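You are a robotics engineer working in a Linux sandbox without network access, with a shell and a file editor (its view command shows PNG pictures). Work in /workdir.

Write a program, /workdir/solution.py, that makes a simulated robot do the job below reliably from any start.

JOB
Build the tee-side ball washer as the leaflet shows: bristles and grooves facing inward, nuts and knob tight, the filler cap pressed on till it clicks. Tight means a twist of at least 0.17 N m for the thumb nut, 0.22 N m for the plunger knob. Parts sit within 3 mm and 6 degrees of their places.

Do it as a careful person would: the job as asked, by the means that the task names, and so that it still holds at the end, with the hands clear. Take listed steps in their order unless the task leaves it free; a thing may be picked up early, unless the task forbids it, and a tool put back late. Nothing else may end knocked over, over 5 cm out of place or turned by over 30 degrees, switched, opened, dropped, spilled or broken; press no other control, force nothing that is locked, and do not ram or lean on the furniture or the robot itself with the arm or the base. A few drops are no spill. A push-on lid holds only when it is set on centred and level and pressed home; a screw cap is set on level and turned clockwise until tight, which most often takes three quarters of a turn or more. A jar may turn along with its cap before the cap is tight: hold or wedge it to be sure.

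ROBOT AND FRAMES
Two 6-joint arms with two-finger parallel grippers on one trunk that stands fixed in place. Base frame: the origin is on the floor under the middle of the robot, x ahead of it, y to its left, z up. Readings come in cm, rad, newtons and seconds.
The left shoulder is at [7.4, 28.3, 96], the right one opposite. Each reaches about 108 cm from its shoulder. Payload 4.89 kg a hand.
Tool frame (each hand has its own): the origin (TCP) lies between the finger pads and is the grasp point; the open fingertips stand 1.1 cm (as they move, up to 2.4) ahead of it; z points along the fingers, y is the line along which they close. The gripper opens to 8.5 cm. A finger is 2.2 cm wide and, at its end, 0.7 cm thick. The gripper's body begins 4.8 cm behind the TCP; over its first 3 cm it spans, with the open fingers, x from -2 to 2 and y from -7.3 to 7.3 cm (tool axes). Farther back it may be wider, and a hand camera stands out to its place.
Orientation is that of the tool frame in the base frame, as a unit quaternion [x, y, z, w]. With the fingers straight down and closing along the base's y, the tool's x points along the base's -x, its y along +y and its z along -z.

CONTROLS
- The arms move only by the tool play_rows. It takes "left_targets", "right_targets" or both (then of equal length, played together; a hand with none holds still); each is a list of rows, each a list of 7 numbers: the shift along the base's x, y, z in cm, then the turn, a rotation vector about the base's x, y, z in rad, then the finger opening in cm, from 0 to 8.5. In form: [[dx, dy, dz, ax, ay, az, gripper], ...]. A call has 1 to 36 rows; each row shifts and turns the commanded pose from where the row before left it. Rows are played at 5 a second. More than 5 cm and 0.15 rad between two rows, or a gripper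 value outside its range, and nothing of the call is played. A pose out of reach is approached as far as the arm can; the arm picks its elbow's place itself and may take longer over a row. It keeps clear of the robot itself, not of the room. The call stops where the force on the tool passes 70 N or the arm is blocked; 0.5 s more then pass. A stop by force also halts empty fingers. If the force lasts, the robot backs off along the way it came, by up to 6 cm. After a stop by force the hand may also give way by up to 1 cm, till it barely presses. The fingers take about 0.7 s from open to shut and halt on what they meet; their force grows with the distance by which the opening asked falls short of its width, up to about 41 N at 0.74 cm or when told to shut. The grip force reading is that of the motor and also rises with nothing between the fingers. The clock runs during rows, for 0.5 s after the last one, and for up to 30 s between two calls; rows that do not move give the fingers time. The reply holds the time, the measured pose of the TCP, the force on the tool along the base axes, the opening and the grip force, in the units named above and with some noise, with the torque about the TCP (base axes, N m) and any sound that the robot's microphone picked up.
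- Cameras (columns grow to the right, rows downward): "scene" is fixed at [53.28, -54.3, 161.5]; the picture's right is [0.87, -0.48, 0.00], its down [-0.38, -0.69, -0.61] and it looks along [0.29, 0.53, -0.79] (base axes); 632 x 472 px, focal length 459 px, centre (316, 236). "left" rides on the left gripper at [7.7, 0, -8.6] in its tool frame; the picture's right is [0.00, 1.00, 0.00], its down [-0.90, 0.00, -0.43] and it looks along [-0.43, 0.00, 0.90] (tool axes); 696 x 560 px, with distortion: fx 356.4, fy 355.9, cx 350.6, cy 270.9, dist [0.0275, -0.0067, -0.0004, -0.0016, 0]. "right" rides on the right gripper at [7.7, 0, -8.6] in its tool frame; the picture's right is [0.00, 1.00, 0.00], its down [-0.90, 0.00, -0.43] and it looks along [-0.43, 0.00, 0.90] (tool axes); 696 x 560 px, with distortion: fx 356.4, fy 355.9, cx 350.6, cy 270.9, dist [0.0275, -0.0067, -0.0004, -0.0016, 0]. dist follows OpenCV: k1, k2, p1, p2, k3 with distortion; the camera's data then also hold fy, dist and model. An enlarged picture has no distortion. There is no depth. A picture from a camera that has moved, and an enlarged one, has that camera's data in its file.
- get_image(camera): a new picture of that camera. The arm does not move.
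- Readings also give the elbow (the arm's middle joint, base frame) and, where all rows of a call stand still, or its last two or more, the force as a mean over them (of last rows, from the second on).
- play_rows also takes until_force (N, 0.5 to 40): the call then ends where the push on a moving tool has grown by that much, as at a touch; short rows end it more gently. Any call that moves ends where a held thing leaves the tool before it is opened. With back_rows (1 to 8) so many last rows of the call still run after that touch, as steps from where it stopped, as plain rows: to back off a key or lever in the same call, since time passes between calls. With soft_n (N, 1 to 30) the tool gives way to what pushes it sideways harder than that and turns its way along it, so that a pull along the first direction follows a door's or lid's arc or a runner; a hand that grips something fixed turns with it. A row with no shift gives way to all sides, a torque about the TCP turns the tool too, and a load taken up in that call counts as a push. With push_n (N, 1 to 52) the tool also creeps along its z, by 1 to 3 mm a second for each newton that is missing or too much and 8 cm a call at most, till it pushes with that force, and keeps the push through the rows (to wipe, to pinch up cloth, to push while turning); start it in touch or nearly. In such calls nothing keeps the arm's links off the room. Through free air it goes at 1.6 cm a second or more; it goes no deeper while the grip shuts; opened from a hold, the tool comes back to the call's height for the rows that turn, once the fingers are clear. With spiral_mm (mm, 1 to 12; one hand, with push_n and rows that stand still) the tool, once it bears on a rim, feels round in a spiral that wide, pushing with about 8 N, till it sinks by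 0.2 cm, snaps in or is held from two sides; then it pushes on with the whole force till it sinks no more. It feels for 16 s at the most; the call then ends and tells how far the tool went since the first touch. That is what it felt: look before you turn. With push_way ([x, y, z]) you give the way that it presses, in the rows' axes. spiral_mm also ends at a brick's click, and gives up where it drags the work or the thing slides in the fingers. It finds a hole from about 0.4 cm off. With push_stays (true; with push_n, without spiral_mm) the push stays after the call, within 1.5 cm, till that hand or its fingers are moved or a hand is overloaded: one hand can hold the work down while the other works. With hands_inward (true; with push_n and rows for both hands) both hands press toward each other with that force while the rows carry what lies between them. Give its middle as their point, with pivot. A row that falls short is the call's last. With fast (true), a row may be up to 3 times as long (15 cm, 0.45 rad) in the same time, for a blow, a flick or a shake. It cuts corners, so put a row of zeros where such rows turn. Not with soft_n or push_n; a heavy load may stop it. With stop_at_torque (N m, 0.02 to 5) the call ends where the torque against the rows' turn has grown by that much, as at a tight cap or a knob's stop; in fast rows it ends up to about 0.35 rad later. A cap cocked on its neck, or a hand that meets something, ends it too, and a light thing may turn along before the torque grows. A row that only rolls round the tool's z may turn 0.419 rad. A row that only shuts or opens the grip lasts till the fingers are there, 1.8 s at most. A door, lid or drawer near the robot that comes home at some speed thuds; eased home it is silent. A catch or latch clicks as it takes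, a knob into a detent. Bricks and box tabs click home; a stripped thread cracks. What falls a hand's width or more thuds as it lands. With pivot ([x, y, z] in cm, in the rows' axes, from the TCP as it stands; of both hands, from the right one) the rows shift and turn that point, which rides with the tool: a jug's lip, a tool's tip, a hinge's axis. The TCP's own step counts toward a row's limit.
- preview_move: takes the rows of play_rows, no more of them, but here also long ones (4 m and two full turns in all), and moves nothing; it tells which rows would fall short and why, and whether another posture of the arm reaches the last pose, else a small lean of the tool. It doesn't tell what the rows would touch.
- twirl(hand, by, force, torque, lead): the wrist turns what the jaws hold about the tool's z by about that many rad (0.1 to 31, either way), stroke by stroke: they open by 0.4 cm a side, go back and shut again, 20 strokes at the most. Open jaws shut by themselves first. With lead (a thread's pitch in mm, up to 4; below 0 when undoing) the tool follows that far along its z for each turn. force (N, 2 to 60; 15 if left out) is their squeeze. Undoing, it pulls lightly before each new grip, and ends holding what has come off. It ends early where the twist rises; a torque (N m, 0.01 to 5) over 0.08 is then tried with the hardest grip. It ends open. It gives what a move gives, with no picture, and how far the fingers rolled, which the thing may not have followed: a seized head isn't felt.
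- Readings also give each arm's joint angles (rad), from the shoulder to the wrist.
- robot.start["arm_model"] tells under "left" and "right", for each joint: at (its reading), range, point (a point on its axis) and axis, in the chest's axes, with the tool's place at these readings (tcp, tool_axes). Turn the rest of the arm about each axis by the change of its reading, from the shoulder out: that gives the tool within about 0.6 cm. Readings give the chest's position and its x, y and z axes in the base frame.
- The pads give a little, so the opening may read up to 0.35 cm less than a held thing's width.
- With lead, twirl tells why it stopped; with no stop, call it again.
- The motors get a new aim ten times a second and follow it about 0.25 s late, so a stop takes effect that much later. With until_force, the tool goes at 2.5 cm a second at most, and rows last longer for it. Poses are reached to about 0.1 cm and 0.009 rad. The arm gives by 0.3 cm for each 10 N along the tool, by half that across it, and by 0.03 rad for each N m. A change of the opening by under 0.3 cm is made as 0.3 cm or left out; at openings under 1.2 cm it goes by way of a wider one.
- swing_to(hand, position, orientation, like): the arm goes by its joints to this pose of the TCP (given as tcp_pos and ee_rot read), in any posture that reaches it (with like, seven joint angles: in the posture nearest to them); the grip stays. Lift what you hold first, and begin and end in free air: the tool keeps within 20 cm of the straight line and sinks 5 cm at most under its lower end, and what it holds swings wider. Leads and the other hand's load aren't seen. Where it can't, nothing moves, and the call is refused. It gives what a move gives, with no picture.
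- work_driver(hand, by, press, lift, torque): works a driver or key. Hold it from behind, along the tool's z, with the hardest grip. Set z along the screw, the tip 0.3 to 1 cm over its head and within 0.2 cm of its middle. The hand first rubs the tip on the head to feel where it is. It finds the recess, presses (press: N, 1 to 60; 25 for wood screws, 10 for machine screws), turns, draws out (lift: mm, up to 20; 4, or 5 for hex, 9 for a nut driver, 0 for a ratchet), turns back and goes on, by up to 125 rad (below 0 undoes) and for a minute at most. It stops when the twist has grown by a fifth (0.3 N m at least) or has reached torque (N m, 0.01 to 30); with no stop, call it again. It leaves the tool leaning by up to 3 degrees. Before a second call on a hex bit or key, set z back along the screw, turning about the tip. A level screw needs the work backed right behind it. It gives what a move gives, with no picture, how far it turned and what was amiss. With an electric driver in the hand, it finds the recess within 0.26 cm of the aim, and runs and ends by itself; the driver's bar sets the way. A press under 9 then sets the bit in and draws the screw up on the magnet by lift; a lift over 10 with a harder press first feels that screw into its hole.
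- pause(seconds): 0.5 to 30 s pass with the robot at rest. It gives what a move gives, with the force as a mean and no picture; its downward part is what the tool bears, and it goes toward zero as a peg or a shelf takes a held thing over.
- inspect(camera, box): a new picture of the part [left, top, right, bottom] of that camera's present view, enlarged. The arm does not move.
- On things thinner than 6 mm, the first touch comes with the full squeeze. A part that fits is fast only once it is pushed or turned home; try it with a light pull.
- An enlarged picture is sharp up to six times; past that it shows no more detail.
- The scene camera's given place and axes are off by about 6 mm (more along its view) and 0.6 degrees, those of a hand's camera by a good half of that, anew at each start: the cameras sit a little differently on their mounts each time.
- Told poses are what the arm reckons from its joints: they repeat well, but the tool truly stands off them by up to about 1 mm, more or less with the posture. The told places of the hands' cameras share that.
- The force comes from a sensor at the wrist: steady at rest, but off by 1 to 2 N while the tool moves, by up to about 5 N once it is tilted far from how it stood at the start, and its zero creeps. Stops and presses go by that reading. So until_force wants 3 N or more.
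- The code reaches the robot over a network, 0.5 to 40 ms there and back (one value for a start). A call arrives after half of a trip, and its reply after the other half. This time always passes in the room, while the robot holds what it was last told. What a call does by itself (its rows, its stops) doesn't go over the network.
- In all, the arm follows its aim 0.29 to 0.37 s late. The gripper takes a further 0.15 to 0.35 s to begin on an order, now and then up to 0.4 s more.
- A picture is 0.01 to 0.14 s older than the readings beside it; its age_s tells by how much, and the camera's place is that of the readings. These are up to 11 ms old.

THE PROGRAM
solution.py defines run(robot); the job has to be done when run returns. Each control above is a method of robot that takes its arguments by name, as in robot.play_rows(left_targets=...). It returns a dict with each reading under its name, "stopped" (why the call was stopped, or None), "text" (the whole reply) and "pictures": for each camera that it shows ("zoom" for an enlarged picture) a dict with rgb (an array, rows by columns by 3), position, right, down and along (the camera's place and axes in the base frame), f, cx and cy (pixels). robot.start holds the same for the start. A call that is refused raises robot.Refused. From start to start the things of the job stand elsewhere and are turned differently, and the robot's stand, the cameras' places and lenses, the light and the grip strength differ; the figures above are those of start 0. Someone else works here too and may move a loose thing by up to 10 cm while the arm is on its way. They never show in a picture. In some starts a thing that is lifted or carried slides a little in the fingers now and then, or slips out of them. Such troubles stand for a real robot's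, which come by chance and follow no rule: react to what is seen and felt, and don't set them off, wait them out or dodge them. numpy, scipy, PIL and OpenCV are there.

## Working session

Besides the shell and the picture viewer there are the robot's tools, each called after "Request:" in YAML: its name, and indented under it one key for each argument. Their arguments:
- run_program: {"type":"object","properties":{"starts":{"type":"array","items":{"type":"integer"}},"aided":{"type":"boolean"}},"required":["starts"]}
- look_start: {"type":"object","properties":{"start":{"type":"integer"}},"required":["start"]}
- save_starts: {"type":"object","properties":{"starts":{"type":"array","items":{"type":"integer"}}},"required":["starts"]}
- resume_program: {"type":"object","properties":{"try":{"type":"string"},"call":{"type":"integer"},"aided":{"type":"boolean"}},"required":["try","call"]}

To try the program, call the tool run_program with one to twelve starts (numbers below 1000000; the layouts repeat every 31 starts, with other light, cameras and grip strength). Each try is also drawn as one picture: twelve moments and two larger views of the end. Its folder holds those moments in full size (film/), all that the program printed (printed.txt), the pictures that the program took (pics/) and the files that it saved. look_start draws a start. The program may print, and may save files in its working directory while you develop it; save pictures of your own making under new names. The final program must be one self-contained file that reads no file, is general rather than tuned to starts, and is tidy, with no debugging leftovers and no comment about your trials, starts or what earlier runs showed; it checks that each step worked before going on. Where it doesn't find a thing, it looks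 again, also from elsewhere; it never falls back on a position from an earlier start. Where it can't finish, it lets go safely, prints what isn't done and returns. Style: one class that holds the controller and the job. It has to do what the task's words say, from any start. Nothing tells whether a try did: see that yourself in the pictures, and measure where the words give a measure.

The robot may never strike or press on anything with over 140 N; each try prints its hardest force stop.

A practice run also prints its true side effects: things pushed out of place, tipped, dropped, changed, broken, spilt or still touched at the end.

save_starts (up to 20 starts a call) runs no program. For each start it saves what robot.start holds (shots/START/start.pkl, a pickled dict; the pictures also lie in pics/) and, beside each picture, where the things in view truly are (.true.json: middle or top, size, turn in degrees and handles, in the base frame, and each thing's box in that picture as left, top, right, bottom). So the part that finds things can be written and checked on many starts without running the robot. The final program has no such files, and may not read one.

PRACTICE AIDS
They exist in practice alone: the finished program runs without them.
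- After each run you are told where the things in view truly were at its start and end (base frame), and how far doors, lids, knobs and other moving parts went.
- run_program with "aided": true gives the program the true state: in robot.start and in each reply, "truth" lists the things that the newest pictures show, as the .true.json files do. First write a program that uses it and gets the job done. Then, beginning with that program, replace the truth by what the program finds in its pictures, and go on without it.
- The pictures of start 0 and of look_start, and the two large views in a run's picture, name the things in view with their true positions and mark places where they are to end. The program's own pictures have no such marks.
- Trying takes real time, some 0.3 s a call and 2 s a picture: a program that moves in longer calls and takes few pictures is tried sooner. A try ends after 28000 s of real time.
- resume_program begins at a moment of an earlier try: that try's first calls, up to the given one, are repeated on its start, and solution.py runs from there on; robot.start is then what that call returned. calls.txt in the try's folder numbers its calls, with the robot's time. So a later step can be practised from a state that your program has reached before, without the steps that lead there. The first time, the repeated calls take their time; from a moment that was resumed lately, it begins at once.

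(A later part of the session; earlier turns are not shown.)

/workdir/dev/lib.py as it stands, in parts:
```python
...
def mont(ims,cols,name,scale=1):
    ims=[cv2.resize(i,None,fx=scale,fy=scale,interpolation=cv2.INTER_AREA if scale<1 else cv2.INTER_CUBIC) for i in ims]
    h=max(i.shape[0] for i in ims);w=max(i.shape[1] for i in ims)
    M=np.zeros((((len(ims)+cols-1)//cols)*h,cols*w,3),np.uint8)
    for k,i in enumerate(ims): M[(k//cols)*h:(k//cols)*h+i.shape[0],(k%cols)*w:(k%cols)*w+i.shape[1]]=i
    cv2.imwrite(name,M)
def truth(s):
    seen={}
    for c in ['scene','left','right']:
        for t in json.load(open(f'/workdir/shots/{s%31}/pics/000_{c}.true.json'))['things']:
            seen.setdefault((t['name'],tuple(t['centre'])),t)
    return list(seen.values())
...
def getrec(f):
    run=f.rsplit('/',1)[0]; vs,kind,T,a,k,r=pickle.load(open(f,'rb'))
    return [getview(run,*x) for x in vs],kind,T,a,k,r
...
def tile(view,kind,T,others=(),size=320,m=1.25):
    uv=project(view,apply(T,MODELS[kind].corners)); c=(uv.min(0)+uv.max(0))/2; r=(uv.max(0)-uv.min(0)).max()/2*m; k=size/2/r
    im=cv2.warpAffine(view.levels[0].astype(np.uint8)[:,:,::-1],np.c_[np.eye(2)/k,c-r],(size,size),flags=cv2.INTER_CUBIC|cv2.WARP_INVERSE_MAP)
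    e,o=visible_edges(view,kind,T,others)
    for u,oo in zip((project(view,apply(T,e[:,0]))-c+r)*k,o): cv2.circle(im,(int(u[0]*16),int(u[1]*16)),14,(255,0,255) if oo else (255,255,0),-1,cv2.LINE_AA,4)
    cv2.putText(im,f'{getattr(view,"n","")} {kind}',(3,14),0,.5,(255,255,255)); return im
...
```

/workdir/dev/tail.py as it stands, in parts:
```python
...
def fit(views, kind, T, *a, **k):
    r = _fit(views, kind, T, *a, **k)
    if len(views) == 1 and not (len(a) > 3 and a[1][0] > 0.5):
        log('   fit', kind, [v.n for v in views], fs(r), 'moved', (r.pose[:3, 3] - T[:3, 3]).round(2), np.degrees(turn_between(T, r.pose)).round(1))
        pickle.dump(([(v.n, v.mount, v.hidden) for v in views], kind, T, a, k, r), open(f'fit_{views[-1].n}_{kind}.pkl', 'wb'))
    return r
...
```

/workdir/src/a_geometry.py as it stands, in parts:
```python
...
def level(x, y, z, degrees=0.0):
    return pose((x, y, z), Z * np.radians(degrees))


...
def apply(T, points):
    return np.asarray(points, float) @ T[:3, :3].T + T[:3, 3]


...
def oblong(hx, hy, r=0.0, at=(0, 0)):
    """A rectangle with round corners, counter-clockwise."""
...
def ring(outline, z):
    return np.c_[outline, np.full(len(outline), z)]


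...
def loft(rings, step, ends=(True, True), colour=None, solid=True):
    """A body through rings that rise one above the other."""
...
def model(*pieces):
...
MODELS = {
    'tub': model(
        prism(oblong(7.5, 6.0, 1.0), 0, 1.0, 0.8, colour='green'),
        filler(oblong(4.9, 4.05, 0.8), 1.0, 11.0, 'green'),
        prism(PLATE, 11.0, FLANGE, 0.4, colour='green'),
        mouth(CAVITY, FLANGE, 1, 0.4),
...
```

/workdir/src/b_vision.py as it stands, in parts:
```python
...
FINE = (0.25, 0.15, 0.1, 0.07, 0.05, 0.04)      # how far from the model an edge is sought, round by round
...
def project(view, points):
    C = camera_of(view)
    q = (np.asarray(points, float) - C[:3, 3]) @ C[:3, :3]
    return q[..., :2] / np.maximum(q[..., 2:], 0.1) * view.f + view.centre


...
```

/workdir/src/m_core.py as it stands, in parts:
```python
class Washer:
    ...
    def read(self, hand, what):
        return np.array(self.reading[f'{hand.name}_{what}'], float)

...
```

```bash
cd /workdir; cat dev/build.sh dev/tail.py dev/lib.py dev/x2.py dev/x3.py dev/x4.py dev/v9.py dev/v10.py dev/v11.py; ls runs shots | head -80
```

```text
#!/bin/bash
cd /workdir; cat $(ls src/[a-y]_*.py) ${1:+dev/tail.py dev/$1} > solution.py; python -m py_compile solution.py && wc -l solution.py


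# ================= dev tail
import pickle, time, traceback, json
np.set_printoptions(precision=3, suppress=True, linewidth=200)
T0 = time.time()
LOG = open('log.txt', 'w')
def log(*a):
    print(f'[{W.robot.n} {W.reading["clock"]:.0f}s/{time.time()-T0:.0f}]', *a, file=LOG, flush=True)
def ps(T): return f"{T[:3,3].round(2)} yaw {yaw_of(T):.1f} tilt {angle(T[:3,2],Z):.1f}"
def fs(r): return 'None' if r is None else f"{ps(r.pose)} found {r.found:.2f} n {r.count} cr {r.creases:.2f} ev {r.evidence:.2f} ov {getattr(r,'overlap',0):.2f}"
def extra(r):
    t = ' | '.join(l for l in r['text'].split('\n') if l and not l.startswith(('left', 'right', 'clock', 'chest', 'truth', 'picture')))
    if 'changed by as much as was asked' in t: t = t[:17] + ' TOUCH ' + ' '.join(t.split('|')[1:])
    return t[:500]
def state(hand):
    r = W.reading; h = hand.name
    return f"{r[h+'_tcp_pos']} F {r[h+'_force']} T {r[h+'_ft_torque']} op {r[h+'_opening']} gf {r[h+'_grip_force']} {extra(r)}"
class Proxy:
    def __init__(s, robot, n): s.r = robot; s.n = n; s.start = robot.start; s.Refused = robot.Refused; s.truth = {}
    def __getattr__(s, name):
        f = getattr(s.r, name)
        def g(**kw):
            out = f(**kw); s.n += 1
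            opts = {k: v for k, v in kw.items() if not k.endswith('targets')}
            if name in ('inspect', 'get_image'):
                if out.get('truth'): s.truth = out['truth']
            elif out.get('stopped') or opts or extra(out):
                W.reading = out
                h = kw.get('hand') or ('left' if 'left_targets' in kw else 'right')
                log('   >', name.replace('play_rows', 'rows'), h[0], *(f'{k}={v}' for k, v in opts.items() if k != 'hand'), state(W.left if h == 'left' else W.right))
            return out
        return g
def save_state(tag):
    d = {k: v for k, v in W.__dict__.items() if k not in ('robot', 'reading')}
    pickle.dump((d, W.reading | {'pictures': None}), open(f'state_{W.robot.n}.pkl', 'wb')); log('SAVED', tag)
def wrap(name, before=None, after=None):
    f = getattr(Washer, name)
    def g(self, *a, **k):
        if before: before(self, *a, **k)
        t = time.process_time()
        try: r = f(self, *a, **k)
        except Exception as e:
            log('   EXC in', name, repr(e)); raise
        if after: after(self, r, time.process_time() - t, *a, **k)
        return r
    setattr(Washer, name, g)
_fit = fit
VIEWS = []
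def fit(views, kind, T, *a, **k):
    r = _fit(views, kind, T, *a, **k)
    if len(views) == 1 and not (len(a) > 3 and a[1][0] > 0.5):
        log('   fit', kind, [v.n for v in views], fs(r), 'moved', (r.pose[:3, 3] - T[:3, 3]).round(2), np.degrees(turn_between(T, r.pose)).round(1))
        pickle.dump(([(v.n, v.mount, v.hidden) for v in views], kind, T, a, k, r), open(f'fit_{views[-1].n}_{kind}.pkl', 'wb'))
    return r
_recognise = recognise
def recognise(views, kind, *a, **k):
    t = time.process_time(); r = _recognise(views, kind, *a, **k)
    if not k.get('quick'):
        log('   recognise', kind, [v.n for v in views], fs(r), f'{time.process_time()-t:.1f}s')
        pickle.dump(([(v.n, v.mount, v.hidden) for v in views], kind, None, a, k, r), open(f'rec_{views[-1].n}_{kind}.pkl', 'wb'))
    return r
def _tag(self, r, t, *a, **k): r.n = self.robot.n
wrap('look', after=_tag)
wrap('calibrate', after=lambda s, r, t, hand, *a: log('calibrate', hand.name, fs(r), hand.mount.error[:3, 3], turn_between(np.eye(4), hand.mount.error) * 1000))
def _stock(s, r, t, views):
    pickle.dump(([(v.n, v.mount, v.hidden) for v in views], s.things, s.bench), open(f'stock_{s.robot.n}.pkl', 'wb'))
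    log(f'stock {t:.1f}s', [v.n for v in views], '; '.join(f"{x.kind} {apply(x.pose, MODELS[x.kind].middle).round(1)} {yaw_of(x.pose):.0f}/{angle(x.pose[:3,2],Z):.0f}" for x in s.things if x.state in ('loose', 'standing')))
wrap('take_stock', after=_stock)
def begin(robot, resume=None):
    global W
    if resume:
        W = Washer.__new__(Washer); d, reading = pickle.load(open(resume, 'rb')); W.__dict__.update(d)
        W.robot = Proxy(robot, int(resume.split('_')[-1][:-4])); W.reading = reading
    else:
        W = Washer(Proxy(robot, 0))
    return W
def _pick(r):
    return 'None' if r is None else f"{r.hand.name} tool {ps(r.tool)} w {r.hold.width} op {r.opening} cost {r.cost:.1f} then {({k:(ps(v) if np.ndim(v)==2 else round(float(v),2)) for k,v in vars(r.then).items()})}"
_picks = picks
def picks(hands, thing, *a):
    t = time.process_time(); r = _picks(hands, thing, *a); log('  picks', thing.kind, _pick(r), f'{time.process_time()-t:.1f}s'); return r
wrap('take', after=lambda s, r, t, thing, pick: log('  took', thing.kind, state(pick.hand)))
wrap('measure_load', after=lambda s, r, t, hand: log('  in_hand', hand.held.in_hand[:3, 3], np.degrees(hand.held.in_hand[:3, 2]).round(1), 'op', s.read(hand, 'opening')))
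wrap('best_stand', after=lambda s, r, t: log('stand', s.tub.pose[:2, 3], '->', r.place, [x.kind for x in r.in_way], f'cost {r.cost:.1f} {t:.1f}s'))
import glob,json,sys,time,pickle
src=''.join(open(f).read() for f in sorted(glob.glob('/workdir/src/[a-y]_*.py')))
exec(compile(src,'main','exec'))
np.set_printoptions(precision=3,suppress=True,linewidth=170)
def loadpic(png):
    j=json.load(open(png[:-4]+'.json')); j['rgb']=cv2.imread(png)[:,:,::-1].copy(); return j
def overlay(view,items,k=1,others=()):
    im=cv2.resize(view.levels[0].astype(np.uint8)[:,:,::-1],None,fx=k,fy=k,interpolation=cv2.INTER_CUBIC)
    for kind,T in items:
        e,o=visible_edges(view,kind,T,others)
        for u,oo in zip((project(view,apply(T,e[:,0]))+.5)*k-.5,o):
            cv2.circle(im,(int(u[0]*16),int(u[1]*16)),18,(255,0,255) if oo else (255,255,0),-1,cv2.LINE_AA,4)
    return im
def mont(ims,cols,name,scale=1):
    ims=[cv2.resize(i,None,fx=scale,fy=scale,interpolation=cv2.INTER_AREA if scale<1 else cv2.INTER_CUBIC) for i in ims]
    h=max(i.shape[0] for i in ims);w=max(i.shape[1] for i in ims)
    M=np.zeros((((len(ims)+cols-1)//cols)*h,cols*w,3),np.uint8)
    for k,i in enumerate(ims): M[(k//cols)*h:(k//cols)*h+i.shape[0],(k%cols)*w:(k%cols)*w+i.shape[1]]=i
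    cv2.imwrite(name,M)
def truth(s):
    seen={}
    for c in ['scene','left','right']:
        for t in json.load(open(f'/workdir/shots/{s%31}/pics/000_{c}.true.json'))['things']:
            seen.setdefault((t['name'],tuple(t['centre'])),t)
    return list(seen.values())
def ps(T): return f"{T[:3,3]} yaw {yaw_of(T):.2f} tilt {angle(T[:3,2],Z):.2f}"
CC=dict(green=(0,200,0),red=(0,0,255),brass=(0,255,255),black=(255,0,255),wood=(30,70,140),white=(255,255,255),blue=(255,128,0),bench=(70,70,70))
def classimg(v):
    c=colours_of(v); return np.clip(sum(c[k][...,None]*np.array(x) for k,x in CC.items()),0,255).astype(np.uint8)
KIND={'washer tub':'tub','lid gasket':'gasket','washer cover':'cover','splash bumper':'bumper','thumb nut':'nut','plunger knob':'knob','ball paddle':'paddle','guide rail':'rail','brush strip':'strip','filler cap':'cap'}
def survey_set(run):
    M=[Record(error=np.eye(4)),Record(error=np.eye(4))]
    V=[make_view(loadpic(f),M[i%2]) for i,f in enumerate(sorted(glob.glob(f'{run}/pics/*zoom.png'))[:4])]
    for v in V: v.hidden=[([convex(c) for c in gripper_boxes(8.5).corners[5:]],v.told@inverse(CAMERA),0.06)]
    for k in (0,1): M[k].bench=np.mean([bench_colour(v) for v in V[k::2]],0)
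    return V
def getview(run,n,mount,hidden):
    v=make_view(loadpic(f'{run}/pics/{n:03d}_zoom.png'),mount); v.hidden=hidden; v.n=n; return v
def getrec(f):
    run=f.rsplit('/',1)[0]; vs,kind,T,a,k,r=pickle.load(open(f,'rb'))
    return [getview(run,*x) for x in vs],kind,T,a,k,r
def crop(im,view,kind,T,k=1,m=1.25):
    uv=(project(view,apply(T,MODELS[kind].corners))+.5)*k; c=(uv.min(0)+uv.max(0))/2; r=(uv.max(0)-uv.min(0)).max()/2*m
    return cv2.warpAffine(im,np.c_[np.eye(2)*r/160,c-r],(320,320),flags=cv2.INTER_LINEAR|cv2.WARP_INVERSE_MAP)
def tile(view,kind,T,others=(),size=320,m=1.25):
    uv=project(view,apply(T,MODELS[kind].corners)); c=(uv.min(0)+uv.max(0))/2; r=(uv.max(0)-uv.min(0)).max()/2*m; k=size/2/r
    im=cv2.warpAffine(view.levels[0].astype(np.uint8)[:,:,::-1],np.c_[np.eye(2)/k,c-r],(size,size),flags=cv2.INTER_CUBIC|cv2.WARP_INVERSE_MAP)
    e,o=visible_edges(view,kind,T,others)
    for u,oo in zip((project(view,apply(T,e[:,0]))-c+r)*k,o): cv2.circle(im,(int(u[0]*16),int(u[1]*16)),14,(255,0,255) if oo else (255,255,0),-1,cv2.LINE_AA,4)
    cv2.putText(im,f'{getattr(view,"n","")} {kind}',(3,14),0,.5,(255,255,255)); return im
def fs(r): return 'None' if r is None else f"{ps(r.pose)} found {r.found:.2f} n {r.count} cr {r.creases:.2f} ev {r.evidence:.2f} ov {getattr(r,'overlap',0):.2f}"
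def picfile(run,n):
    calls=[int(l.split()[0]) for l in open(f'{run}/calls.txt') if l.split()[-1]=='inspect']
    fs_=sorted(glob.glob(f'{run}/pics/*_zoom.png'),key=lambda f:int(f.split('/')[-1].split('_')[0]))
    return fs_[calls.index(n)-len(calls)]
def getview(run,n,mount,hidden):
    v=make_view(loadpic(picfile(run,n)),mount); v.hidden=hidden; v.n=n; return v
def run(robot):
    w=begin(robot)
    try:
        w.get_bearings(); save_state('bearings')
        w.bring_tub_near(); save_state('near')
        for kind,seat in STEPS[:9]:
            log('STEP',kind)
            hand=w.fetch(kind,seat); save_state('fetched')
            way=w.line_up(hand,seat)
            w.slip_on(hand,way,0.7)
            thing=hand.held
            T=w.tool(hand); z=(shifted(way.seat,Z*way.height)@inverse(thing.in_hand))[2,3]
            w.play(hand,line(T,shifted(T,Z*(z-T[2,3])),0.5),until_force=10)
            log('height',w.tool(hand)[2,3]-z)
            w.let_go(hand,'fitted',0.7,5.0)
            thing.pose=w.tub.pose@seat
            view=w.look(hand,apply(w.tub.pose,Z*12),9)
            fit([view],kind,thing.pose,(.05,.05,.5,.01,.01,.02),(0.4,)+FINE,w.others(thing))
            save_state('done '+kind)
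    except Exception: log(traceback.format_exc())
def run(robot):
    w=begin(robot,'/workdir/runs/014_start12/state_216.pkl')
    try:
        for kind,seat in STEPS[9:10]:
            log('STEP',kind)
            hand=w.fetch(kind,seat); save_state('fetched')
            way=w.line_up(hand,seat); thing=hand.held
            home=way.seat@inverse(thing.in_hand)
            w.aim(hand,shifted(home,Z*1.7),thing.in_hand[:3,3]); save_state('aimed')
            T=w.tool(hand); log('home',home[:3,3],T[:3,3])
            w.play(hand,line(T,shifted(T,-Z*1.9),0.1),until_force=4)
            log('above seat',w.tool(hand)[2,3]-home[2,3]); save_state('touch')
            w.look(hand,apply(w.tool(hand),thing.in_hand[:3,3]),3)
            for i in range(4):
                w.reading=w.robot.twirl(hand=hand.name,by=12.5,force=15,torque=0.25,lead=1.0)
                log('above seat',w.tool(hand)[2,3]-home[2,3], roll_of(hand,w.tool(hand)))
                v=w.look(hand,apply(w.tool(hand),thing.in_hand[:3,3]),3)
                fit([v],'nut',shifted(way.seat,Z*(w.tool(hand)[2,3]-home[2,3])),(.03,.03,.5,.01,.01,.01),(0.6,0.4)+FINE,w.others())
                if w.reading['stopped']: break
            save_state('twirled')
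    except Exception: log(traceback.format_exc())
def show(w,hand,kind,T):
    v=w.look(hand,apply(T,MODELS[kind].middle),MODELS[kind].radius+1)
    r=fit([v],kind,T,(.05,.05,.5,.02,.02,.2),(0.6,0.4)+FINE,w.others(*[t for t in w.things if t.kind==kind]))
    log('truth',[t for t in w.robot.truth if any(k in t['name'] for k in ('nut','cap','bumper','knob')) and t['centre'][2]>80] if isinstance(w.robot.truth,list) else str(w.robot.truth)[:1500])
def run(robot):
    w=begin(robot,'/workdir/runs/015_start12/state_240.pkl')
    try:
        w.let_go(w.right,'fitted',1.0,4)
        for t in w.things:
            if t.kind=='paddle': t.pose=w.tub.pose@STEPS[6][1]
        for kind,seat in STEPS[13:]:
            log('STEP',kind)
            hand=w.fetch(kind,seat); save_state('fetched')
            way=w.line_up(hand,seat); thing=hand.held
            home=way.seat@inverse(thing.in_hand); rise=PARTS[kind].entry-seat[2,3]
            w.aim(hand,shifted(home,Z*(rise+.4)),thing.in_hand[:3,3]); save_state('aimed')
            T=w.tool(hand); log('home',home[:3,3],T[:3,3])
            w.play(hand,line(T,shifted(T,-Z*(rise+.7)),0.1),until_force=4)
            log('above seat',w.tool(hand)[2,3]-home[2,3]); save_state('touch')
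            if kind=='cap':
                for f in (10,20,30,40):
                    T=w.tool(hand)
                    w.play(hand,line(T,shifted(T,-Z*(f/25+.5)),0.1),until_force=f)
                    log('above seat',w.tool(hand)[2,3]-home[2,3],{k:v for k,v in w.reading.items() if not k.startswith(('left','right','chest','text','truth','pic'))})
                    if 'click' in w.reading['text']: break
            if kind=='knob':
                for i in range(8):
                    w.reading=w.robot.twirl(hand=hand.name,by=12.5,force=15,torque=0.3,lead=1.25)
                    log('above seat',w.tool(hand)[2,3]-home[2,3], roll_of(hand,w.tool(hand)))
                    show(w,hand,kind,shifted(way.seat,Z*(w.tool(hand)[2,3]-home[2,3])))
                    if w.reading['stopped']: break
            w.let_go(hand,'fitted',1.0,4)
            show(w,hand,kind,thing.pose)
            save_state('done')
    except Exception: log(traceback.format_exc())
exec(open('/workdir/dev/lib.py').read())
ims=[]
for f in sys.argv[1:]:
    V,kind,T,a,k,r=getrec(f)
    for v in V: ims.append(tile(v,kind,r.pose,size=400,m=1.5))
mont(ims,min(4,len(ims)),'pics/m.png')
exec(open('/workdir/dev/lib.py').read())
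V,kind,T,a,k,r=getrec('runs/016_start12/rec_246_cap.pkl'); V2=getrec('runs/016_start12/fit_248_cap.pkl')[0]; V2[0].mount=V[0].mount; V=V+V2
def capm(r0,h1,r1,h2,r2,h3): return model(lathe([(r0,0),(r0,h1)],0.15,sides=40,colour='black',ends=(True,False)),lathe([(r1,h1),(r1,h2),((r1+r2)/2+.2*(r1-r2),(h2+h3)/2+.2*(h3-h2)),(r2,h3)],0.15,sides=40,colour='black',ends=(False,True)))
res=[]
for r0 in (1.17,1.2):
 for h1 in (0.7,0.9):
  for r1 in (1.1,1.14,1.17):
   for h3 in (1.1,1.2,1.3):
    for d in (0.12,0.2):
      p=(r0,h1,r1,h3-d,r1-d,h3); MODELS['cap']=capm(*p)
      x=fit(V,'cap',level(66.7,-43.15,74),(.3,.3,.03,1e-5,1e-5,1e-5),FINE); res.append((x.found,x.gap,p,x.pose))
res.sort(key=lambda x:x[1])
for x in res[:8]: print(round(x[0],2),round(x[1],4),np.round(x[2],2),x[3][:3,3])
MODELS['cap']=capm(*res[0][2]); ims=[]
for v in V:
    v.levels[0]=(v.levels[0]*2.2).clip(0,255); ims.append(tile(v,'cap',res[0][3],size=480,m=1.2))
mont(ims,3,'pics/m.png')
exec(open('/workdir/dev/lib.py').read())
for f in sorted(sum([glob.glob(x) for x in sys.argv[1:]],[])):
    V,kind,T,a,k,r=getrec(f); t=time.time(); r2=recognise(V,kind,*a,**k)
    print(f[5:-4],'|',fs(r2),f'{time.time()-t:.1f}s')
runs:
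003_start0
004_start0
005_start9
006_start9
007_start9
008_start9
009_start9
010_start0
010_start2
010_start5
010_start6
011_start2
011_start6
011_start9
012_start0
012_start12
012_start17
013_start0
013_start12
013_start17
014_start0
014_start12
015_start12
016_start12
017_start12

shots:
0
1
10
11
12
13
14
15
16
17
18
19
2
20
21
22
23
24
25
26
27
28
29
3
30
4
5
6
7
8
9
```

```bash
cd /workdir; ls runs/016_start12 runs/017_start12; cut -c1-260 runs/017_start12/log.txt | tail -70; cat dev/v12.py
```

```text
runs/016_start12:
calls.txt
film
film.png
fit_248_cap.pkl
log.txt
pics
printed.txt
rec_246_cap.pkl
solution.py

runs/017_start12:
calls.txt
film
film.png
fit_248_cap.pkl
fit_252_cap.pkl
fit_254_cap.pkl
fit_255_tub.pkl
fit_265_cap.pkl
fit_271_bumper.pkl
fit_275_bumper.pkl
fit_277_bumper.pkl
fit_278_tub.pkl
fit_284_bumper.pkl
fit_290_knob.pkl
fit_294_knob.pkl
fit_296_knob.pkl
fit_297_tub.pkl
fit_302_knob.pkl
fit_304_knob.pkl
fit_306_knob.pkl
fit_308_knob.pkl
fit_311_knob.pkl
log.txt
pics
printed.txt
rec_246_cap.pkl
rec_269_bumper.pkl
rec_288_knob.pkl
solution.py
state_251.pkl
state_257.pkl
state_258.pkl
state_265.pkl
state_274.pkl
state_280.pkl
state_281.pkl
state_284.pkl
state_293.pkl
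state_299.pkl
state_300.pkl
state_311.pkl
[258 607s/35] above seat 0.2739184633695686
[258 607s/35] SAVED touch
[259 610s/42]    > rows r until_force=10 [65.92, 4.52, 90.8] F [0.1, 0.4, 2.2] T [-0.08, 0.08, 0.03] op 2.41 gf 28.9 stopped in row 8  TOUCH 
[259 610s/42] above seat 0.2639184633695635 {'stopped': "stopped in row 8 (right hand): the force on the tool changed by as much as was asked; the commanded pose now lies on the row's line, as far along as the tool got", 'clock': 609.5, 'stopped in row 8 (righ
[260 612s/51]    > rows r until_force=20 [65.95, 4.54, 90.71] F [-0.2, -0.1, 2.4] T [-0.05, 0.08, 0.02] op 2.41 gf 29.1 stopped in row 13 TOUCH 
[260 612s/51] above seat 0.17391846336956007 {'stopped': "stopped in row 13 (right hand): the force on the tool changed by as much as was asked; the commanded pose now lies on the row's line, as far along as the tool got", 'clock': 612.5, 'stopped in row 13 (r
[261 617s/65]    > rows r until_force=30 [66.0, 4.53, 90.19] F [-4.0, -1.6, 22.6] T [-0.1, 0.11, -0.02] op 2.35 gf 28.7 heard: snap
[261 617s/65] above seat -0.34608153663043595 {'stopped': None, 'clock': 616.8, 'heard': 'snap'}
[262 622s/105]    > rows r until_force=40 [66.01, 4.54, 90.14] F [-2.6, 0.9, 3.7] T [-0.17, 0.07, 0.04] op 2.35 gf 28.6 stopped in row 21 TOUCH 
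[262 622s/105] above seat -0.3960815366304331 {'stopped': "stopped in row 21 (right hand): the force on the tool changed by as much as was asked; the commanded pose now lies on the row's line, as far along as the tool got", 'clock': 622.0, 'stopped in row 21 (
[265 625s/120]    fit cap [265] [65.99  4.6  87.8 ] yaw 29.0 tilt 0.4 found 1.00 n 36 cr 0.00 ev 0.30 ov 0.00 moved [-0.01 -0.02  0.42] [-0.3 -0.1 -1.8]
[265 625s/120] truth [{'name': 'thumb nut', 'centre': [74.8, 2.4, 88.3], 'size': [2.3, 2.3, 1.1], 'yaw': -101.0, 'tilt': 0, 'foot_top_z': [87.8, 88.9]}, {'name': 'filler cap', 'centre': [66.0, 4.5, 88.5], 'size': [2.4, 2.4, 1.3], 'yaw': -15.0, 'tilt': 0, 'foot
[265 625s/120] SAVED done
[265 625s/120] STEP bumper
[269 632s/126]    recognise bumper [267, 269] [ 82.45 -44.32  73.9 ] yaw 13.0 tilt 0.0 found 0.91 n 164 cr 0.89 ev 0.70 ov 0.82 0.4s
[269 632s/126]   picks bumper right tool [ 82.45 -44.32  76.46] yaw -167.0 tilt 180.0 w 2.8 op 4.8 cost 0.8 then {'seat': '[69.4   5.52 89.5 ] yaw 105.8 tilt 0.0', 'height': 0.0, 'cost': 0.41} 0.0s
[271 636s/130]    fit bumper [271] [ 82.52 -44.36  73.9 ] yaw 13.0 tilt 0.2 found 0.85 n 82 cr 0.85 ev 0.56 ov 0.00 moved [ 0.07 -0.04 -0.  ] [0.  0.2 0. ]
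[272 639s/131]    > rows r until_force=7 [82.5, -44.35, 76.45] F [-0.1, 0.3, 0.6] T [-0.05, 0.0, 0.02] op 4.84 gf 0.1 
[274 642s/135]   took bumper [82.5, -44.36, 78.94] F [0.5, 0.3, -0.2] T [-0.06, 0.11, 0.01] op 2.77 gf 29.0 
[274 642s/135] SAVED fetched
[275 642s/135]    fit bumper [275] [ 82.5  -44.32  76.37] yaw 12.4 tilt 0.2 found 0.86 n 70 cr 0.78 ev 0.48 ov 0.00 moved [-0.01  0.04  0.  ] [-0.  -0.1 -0.4]
[275 642s/136]   in_hand [-0.113  0.031  2.721] [  2.   -0.  -57.3] op 2.77
[277 647s/142]    fit bumper [277] [68.35  9.07 94.22] yaw 105.9 tilt 0.1 found 0.81 n 69 cr 0.56 ev 0.37 ov 0.00 moved [-0.03  0.01 -0.  ] [-0.2 -0.3 -0. ]
[277 647s/142]   in_hand [-0.204  0.055  2.846] [  2.6   0.1 -57.2] op 2.77
[278 647s/143]    fit tub [278] [69.35  5.5  73.98] yaw -74.1 tilt 0.0 found 0.96 n 56 cr 0.00 ev 0.43 ov 0.00 moved [-0.05 -0.02 -0.02] [-0.  -0.   0.1]
[280 650s/145] SAVED aimed
[280 650s/145] home [69.424  5.452 92.331] [69.47  5.47 94.88]
[281 653s/149]    > rows r until_force=4 [69.45, 5.43, 94.21] F [0.5, 0.5, 1.1] T [-0.07, 0.08, 0.02] op 2.77 gf 28.8 stopped in row 12 TOUCH 
[281 653s/149] above seat 1.8787157974389146
[281 653s/149] SAVED touch
[284 656s/153]    fit bumper [284] [69.37  5.48 91.52] yaw 106.5 tilt 0.4 found 0.41 n 82 cr 0.00 ev -0.23 ov 0.00 moved [ 0.   -0.01  0.16] [0.3 0.2 0.7]
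[284 656s/153] truth [{'name': 'splash bumper', 'centre': [69.5, 4.9, 91.9], 'size': [7.6, 2.8, 0.9], 'yaw': 103.0, 'tilt': 34, 'foot_top_z': [89.4, 94.4]}, {'name': 'thumb nut', 'centre': [74.8, 2.4, 88.3], 'size': [2.3, 2.3, 1.1], 'yaw': -101.0, 'tilt': 0, '
[284 656s/153] SAVED done
[284 656s/153] STEP knob
[288 662s/160]    recognise knob [286, 288] [ 94.26 -42.53  73.96] yaw -1.8 tilt 0.0 found 0.77 n 99 cr 0.00 ev 0.22 ov 0.92 0.6s
[288 662s/160]   picks knob right tool [ 94.26 -42.53  77.94] yaw 178.2 tilt 180.0 w 3.88 op 5.88 cost 0.4 then {'seat': '[69.35  5.51 90.4 ] yaw 90.9 tilt 0.0', 'height': 0.0, 'cost': 0.33} 0.2s
[290 668s/164]    fit knob [290] [ 94.32 -42.44  73.97] yaw -1.9 tilt 0.2 found 0.75 n 60 cr 0.00 ev 0.25 ov 0.00 moved [0.07 0.09 0.  ] [ 0.   0.2 -0.1]
[291 671s/166]    > rows r until_force=7 [94.31, -42.44, 77.97] F [0.2, 0.6, 0.5] T [-0.1, 0.06, 0.02] op 5.88 gf 0.1 
[293 674s/169]   took knob [94.33, -42.41, 80.45] F [0.1, 0.6, -0.5] T [-0.1, 0.03, 0.01] op 3.89 gf 28.9 
[293 674s/169] SAVED fetched
[294 674s/170]    fit knob [294] [ 94.32 -42.37  76.42] yaw -1.9 tilt 2.1 found 0.89 n 57 cr 0.00 ev 0.38 ov 0.00 moved [-0.02  0.03 -0.  ] [-0.3 -2.2 -0. ]
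[294 674s/170]   in_hand [0.022 0.025 4.026] [  1.9   0.2 -57.3] op 3.89
[296 680s/177]    fit knob [296] [69.31  7.56 94.28] yaw 91.1 tilt 0.6 found 0.85 n 59 cr 0.00 ev 0.34 ov 0.00 moved [-0.01 -0.01  0.01] [-0.4 -0.1  0. ]
[296 680s/177]   in_hand [0.029 0.038 4.016] [  1.6   0.3 -57.3] op 3.89
[297 680s/179]    fit tub [297] [69.33  5.5  73.99] yaw -74.1 tilt 0.0 found 1.00 n 52 cr 0.00 ev 0.43 ov 0.00 moved [-0.01 -0.   -0.01] [-0. -0.  0.]
[298 682s/182]    > rows r [69.32, 5.64, 96.2] F [0.2, -0.1, 0.4] T [0.0, 0.06, 0.03] op 3.89 gf 28.6 heard: thud
[299 683s/183] SAVED aimed
[299 683s/183] home [69.351  5.656 94.405] [69.34  5.63 96.1 ]
[300 685s/187]    > rows r until_force=4 [69.33, 5.62, 95.77] F [0.1, 0.3, 1.3] T [-0.06, 0.04, 0.01] op 3.89 gf 29.0 stopped in row 7  TOUCH 
[300 685s/187] above seat 1.365040408703436
[300 685s/187] SAVED touch
[301 730s/269]    > twirl r by=12.5 force=15 torque=0.3 lead=1.25 [69.32, 5.69, 95.75] F [0.5, 0.3, 0.2] T [-0.05, 0.11, 0.02] op 5.68 gf 0.1 fingers rolled: 12.497 | strokes: 5
[301 730s/269] above seat 1.34504040870344 1.7166934092162327
[302 730s/270]    fit knob [302] [69.33  5.52 90.91] yaw 108.9 tilt 0.3 found 0.92 n 50 cr 0.00 ev 0.35 ov 0.00 moved [ 0.    0.01 -0.82] [-0.2  0.1  2.9]
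[302 730s/270] truth [{'name': 'thumb nut', 'centre': [74.8, 2.4, 88.3], 'size': [2.3, 2.3, 1.1], 'yaw': -101.0, 'tilt': 0, 'foot_top_z': [87.8, 88.9]}, {'name': 'plunger knob', 'centre': [69.3, 5.4, 93.0], 'size': [3.9, 3.9, 4.1], 'yaw': 83.0, 'tilt': 0, 'foo
[303 786s/367]    > twirl r by=12.5 force=15 torque=0.3 lead=1.25 [69.4, 5.66, 95.77] F [-0.2, 0.4, 0.2] T [-0.08, 0.0, 0.02] op 5.57 gf 0.1 fingers rolled: 12.497 | strokes: 5
[303 786s/367] above seat 1.365040408703436 1.649799030260492
[304 786s/368]    fit knob [304] [69.31  5.5  91.56] yaw 105.0 tilt 0.2 found 0.18 n 50 cr 0.00 ev -0.27 ov 0.00 moved [-0.02 -0.01 -0.2 ] [ 0.1 -0.1 -1. ]
[304 786s/368] truth [{'name': 'thumb nut', 'centre': [74.8, 2.4, 88.3], 'size': [2.3, 2.3, 1.1], 'yaw': -101.0, 'tilt': 0, 'foot_top_z': [87.8, 88.9]}, {'name': 'plunger knob', 'centre': [69.4, 5.4, 92.7], 'size': [3.9, 3.9, 4.1], 'yaw': 88.0, 'tilt': 0, 'foo
[305 841s/462]    > twirl r by=12.5 force=15 torque=0.3 lead=1.25 [69.43, 5.66, 95.72] F [0.2, -0.1, 0.0] T [-0.01, 0.07, 0.02] op 5.49 gf 0.0 fingers rolled: 12.497 | strokes: 5
[305 841s/462] above seat 1.3150404087034389 1.5925306734967724
[306 841s/463]    fit knob [306] [69.32  5.51 91.39] yaw 106.9 tilt 0.0 found 0.18 n 50 cr 0.00 ev -0.27 ov 0.00 moved [-0.01 -0.   -0.32] [ 0. -0.  1.]
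[306 841s/463] truth [{'name': 'thumb nut', 'centre': [74.8, 2.4, 88.3], 'size': [2.3, 2.3, 1.1], 'yaw': -101.0, 'tilt': 0, 'foot_top_z': [87.8, 88.9]}, {'name': 'plunger knob', 'centre': [69.3, 5.4, 92.5], 'size': [3.9, 3.9, 4.1], 'yaw': 93.0, 'tilt': 0, 'foo
[307 875s/521]    > twirl r by=12.5 force=15 torque=0.3 lead=1.25 [69.43, 5.66, 96.8] F [0.4, 0.2, 0.0] T [-0.06, 0.08, 0.04] op 0.0 gf 23.3 fingers rolled: 4.189 | strokes: 2 | stopped: the grip shut on nothing
[307 875s/521] above seat 2.395040408703437 -0.507524950488848
[308 875s/522]    fit knob [308] [69.32  5.51 92.89] yaw 105.2 tilt 0.2 found 0.13 n 38 cr 0.00 ev -0.23 ov 0.00 moved [-0.01  0.    0.1 ] [-0.1 -0.1 -0.7]
[308 875s/522] truth [{'name': 'thumb nut', 'centre': [74.8, 2.4, 88.3], 'size': [2.3, 2.3, 1.1], 'yaw': -101.0, 'tilt': 0, 'foot_top_z': [87.8, 88.9]}, {'name': 'plunger knob', 'centre': [69.4, 5.4, 92.4], 'size': [3.9, 3.9, 4.1], 'yaw': -143.0, 'tilt': 0, 'f
[311 878s/526]    fit knob [311] [69.3   5.54 92.65] yaw 56.7 tilt 0.3 found 0.19 n 54 cr 0.00 ev -0.28 ov 0.00 moved [-0.    0.01 -0.13] [ 0.4  0.  -0.4]
[311 878s/526] truth [{'name': 'thumb nut', 'centre': [74.8, 2.4, 88.3], 'size': [2.3, 2.3, 1.1], 'yaw': -101.0, 'tilt': 0, 'foot_top_z': [87.8, 88.9]}, {'name': 'plunger knob', 'centre': [69.4, 5.4, 92.4], 'size': [3.9, 3.9, 4.1], 'yaw': -143.0, 'tilt': 0, 'f
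[311 878s/526] SAVED done
exec(open('/workdir/dev/lib.py').read())
R='runs/017_start12/'
ims=[]
for f,g in (('fit_271_bumper',2.2),('fit_277_bumper',2.2),('fit_284_bumper',2.2),('rec_288_knob',1),('fit_290_knob',1),('fit_296_knob',1)):
    V,kind,T,a,k,r=getrec(R+f+'.pkl'); v=V[-1]; v.levels[0]=(v.levels[0]*g).clip(0,255)
    ims.append(tile(v,kind,r.pose,size=480,m=1.1))
mont(ims,3,'pics/m.png')
```

```bash
cd /workdir; cat > dev/v13.py <<'E'
exec(open('/workdir/dev/lib.py').read())
R='runs/017_start12/'
V,kind,T,a,k,r=getrec(R+'rec_269_bumper.pkl'); V2=getrec(R+'fit_271_bumper.pkl')[0]; V2[0].mount=V[0].mount; V=V+V2
print([t for t in truth(12) if 'bumper' in t['name'] or 'knob' in t['name']])
ims=[]
for v in V:
    v.levels[0]=((v.levels[0]/255)**0.6*330).clip(0,255)
    uv=project(v,apply(r.pose,MODELS[kind].corners)); c=(uv.min(0)+uv.max(0))/2; rr=(uv.max(0)-uv.min(0)).max()/2*1.08; kk=300/rr
    ims.append(cv2.warpAffine(v.levels[0].astype(np.uint8)[:,:,::-1],np.c_[np.eye(2)/kk,c-rr],(600,600),flags=cv2.INTER_CUBIC|cv2.WARP_INVERSE_MAP))
mont(ims,3,'pics/m.png')
E
python dev/v13.py
```

```text
[{'name': 'splash bumper', 'centre': [82.4, -44.4, 74.4], 'size': [7.6, 2.8, 0.9], 'yaw': 14.0, 'tilt': 0, 'foot_top_z': [74.0, 74.9], 'box': [402, 353, 432, 389]}, {'name': 'plunger knob', 'centre': [94.2, -42.5, 76.0], 'size': [3.9, 3.9, 4.1], 'yaw': -31.0, 'tilt': 0, 'foot_top_z': [74.0, 78.1], 'box': [445, 318, 464, 337]}]
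```

View /workdir/pics/m.png

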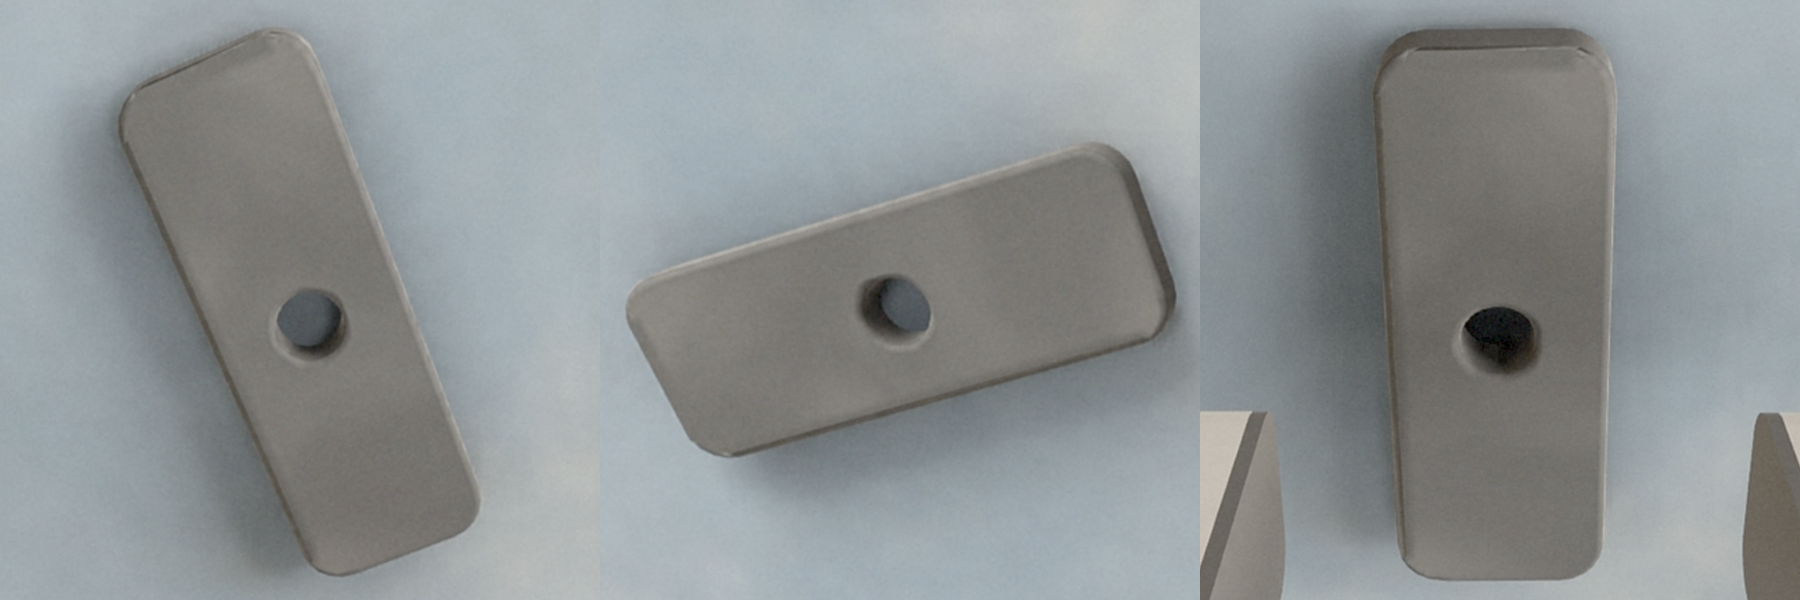

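```bash
cd /workdir; cat > dev/v13.py <<'E'
exec(open('/workdir/dev/lib.py').read())
R='runs/017_start12/'
V,kind,T,a,k,r=getrec(R+'rec_269_bumper.pkl'); V2=getrec(R+'fit_271_bumper.pkl')[0]; V2[0].mount=V[0].mount; V=V+V2
def bm(hx,hy,rc,c,c0):
    return model(loft([ring(oblong(hx-c0,hy-c0,rc-c0),0),ring(oblong(hx,hy,rc),c0),ring(oblong(hx,hy,rc),0.9-c),ring(oblong(hx-c,hy-c,rc-c),0.9)],0.25,colour='black'))
res=[]
for rc in (0.5,0.6,0.7):
  for c in (0.02,0.08,0.12,0.16,0.2):
   for c0 in (0.02,0.1,0.16):
      p=(3.8,1.4,rc,c,c0); MODELS['bumper']=bm(*p)
      x=fit(V,'bumper',level(82.45,-44.35,74,13),(.3,.3,.3,1e-5,1e-5,.1),FINE); res.append((x.found,x.gap,p,x.pose,x.creases))
res.sort(key=lambda x:x[1])
for x in res[:10]: print(round(x[0],2),round(x[1],4),np.round(x[2],2),x[3][:3,3],round(x[4],2))
V,kind,T,a,k,r=getrec(R+'rec_288_knob.pkl'); V2=getrec(R+'fit_290_knob.pkl')[0]; V2[0].mount=V[0].mount; V=V+V2
ims=[tile(v,'knob',r.pose,size=500,m=1.15) for v in V]
mont(ims,3,'pics/m.png')
E
python dev/v13.py
```

```text
0.88 0.0115 [3.8  1.4  0.5  0.02 0.02] [ 82.47  -44.342  73.953] 0.0
0.85 0.0121 [3.8  1.4  0.7  0.08 0.02] [ 82.476 -44.349  74.012] 0.0
0.92 0.0126 [3.8  1.4  0.6  0.08 0.02] [ 82.472 -44.35   74.   ] 0.0
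0.87 0.0126 [3.8  1.4  0.7  0.02 0.02] [ 82.475 -44.349  73.963] 0.0
0.85 0.0126 [3.8  1.4  0.7  0.02 0.1 ] [ 82.477 -44.351  73.948] 0.0
0.91 0.0128 [3.8  1.4  0.6  0.02 0.16] [ 82.468 -44.352  73.923] 0.0
0.91 0.0129 [3.8  1.4  0.6  0.16 0.02] [ 82.468 -44.352  74.061] 0.0
0.91 0.013 [3.8  1.4  0.6  0.08 0.1 ] [ 82.468 -44.352  73.982] 0.0
0.91 0.013 [3.8  1.4  0.6  0.12 0.02] [ 82.47  -44.351  74.031] 0.0
0.85 0.0131 [3.8  1.4  0.6  0.08 0.16] [ 82.463 -44.353  73.975] 0.0
```

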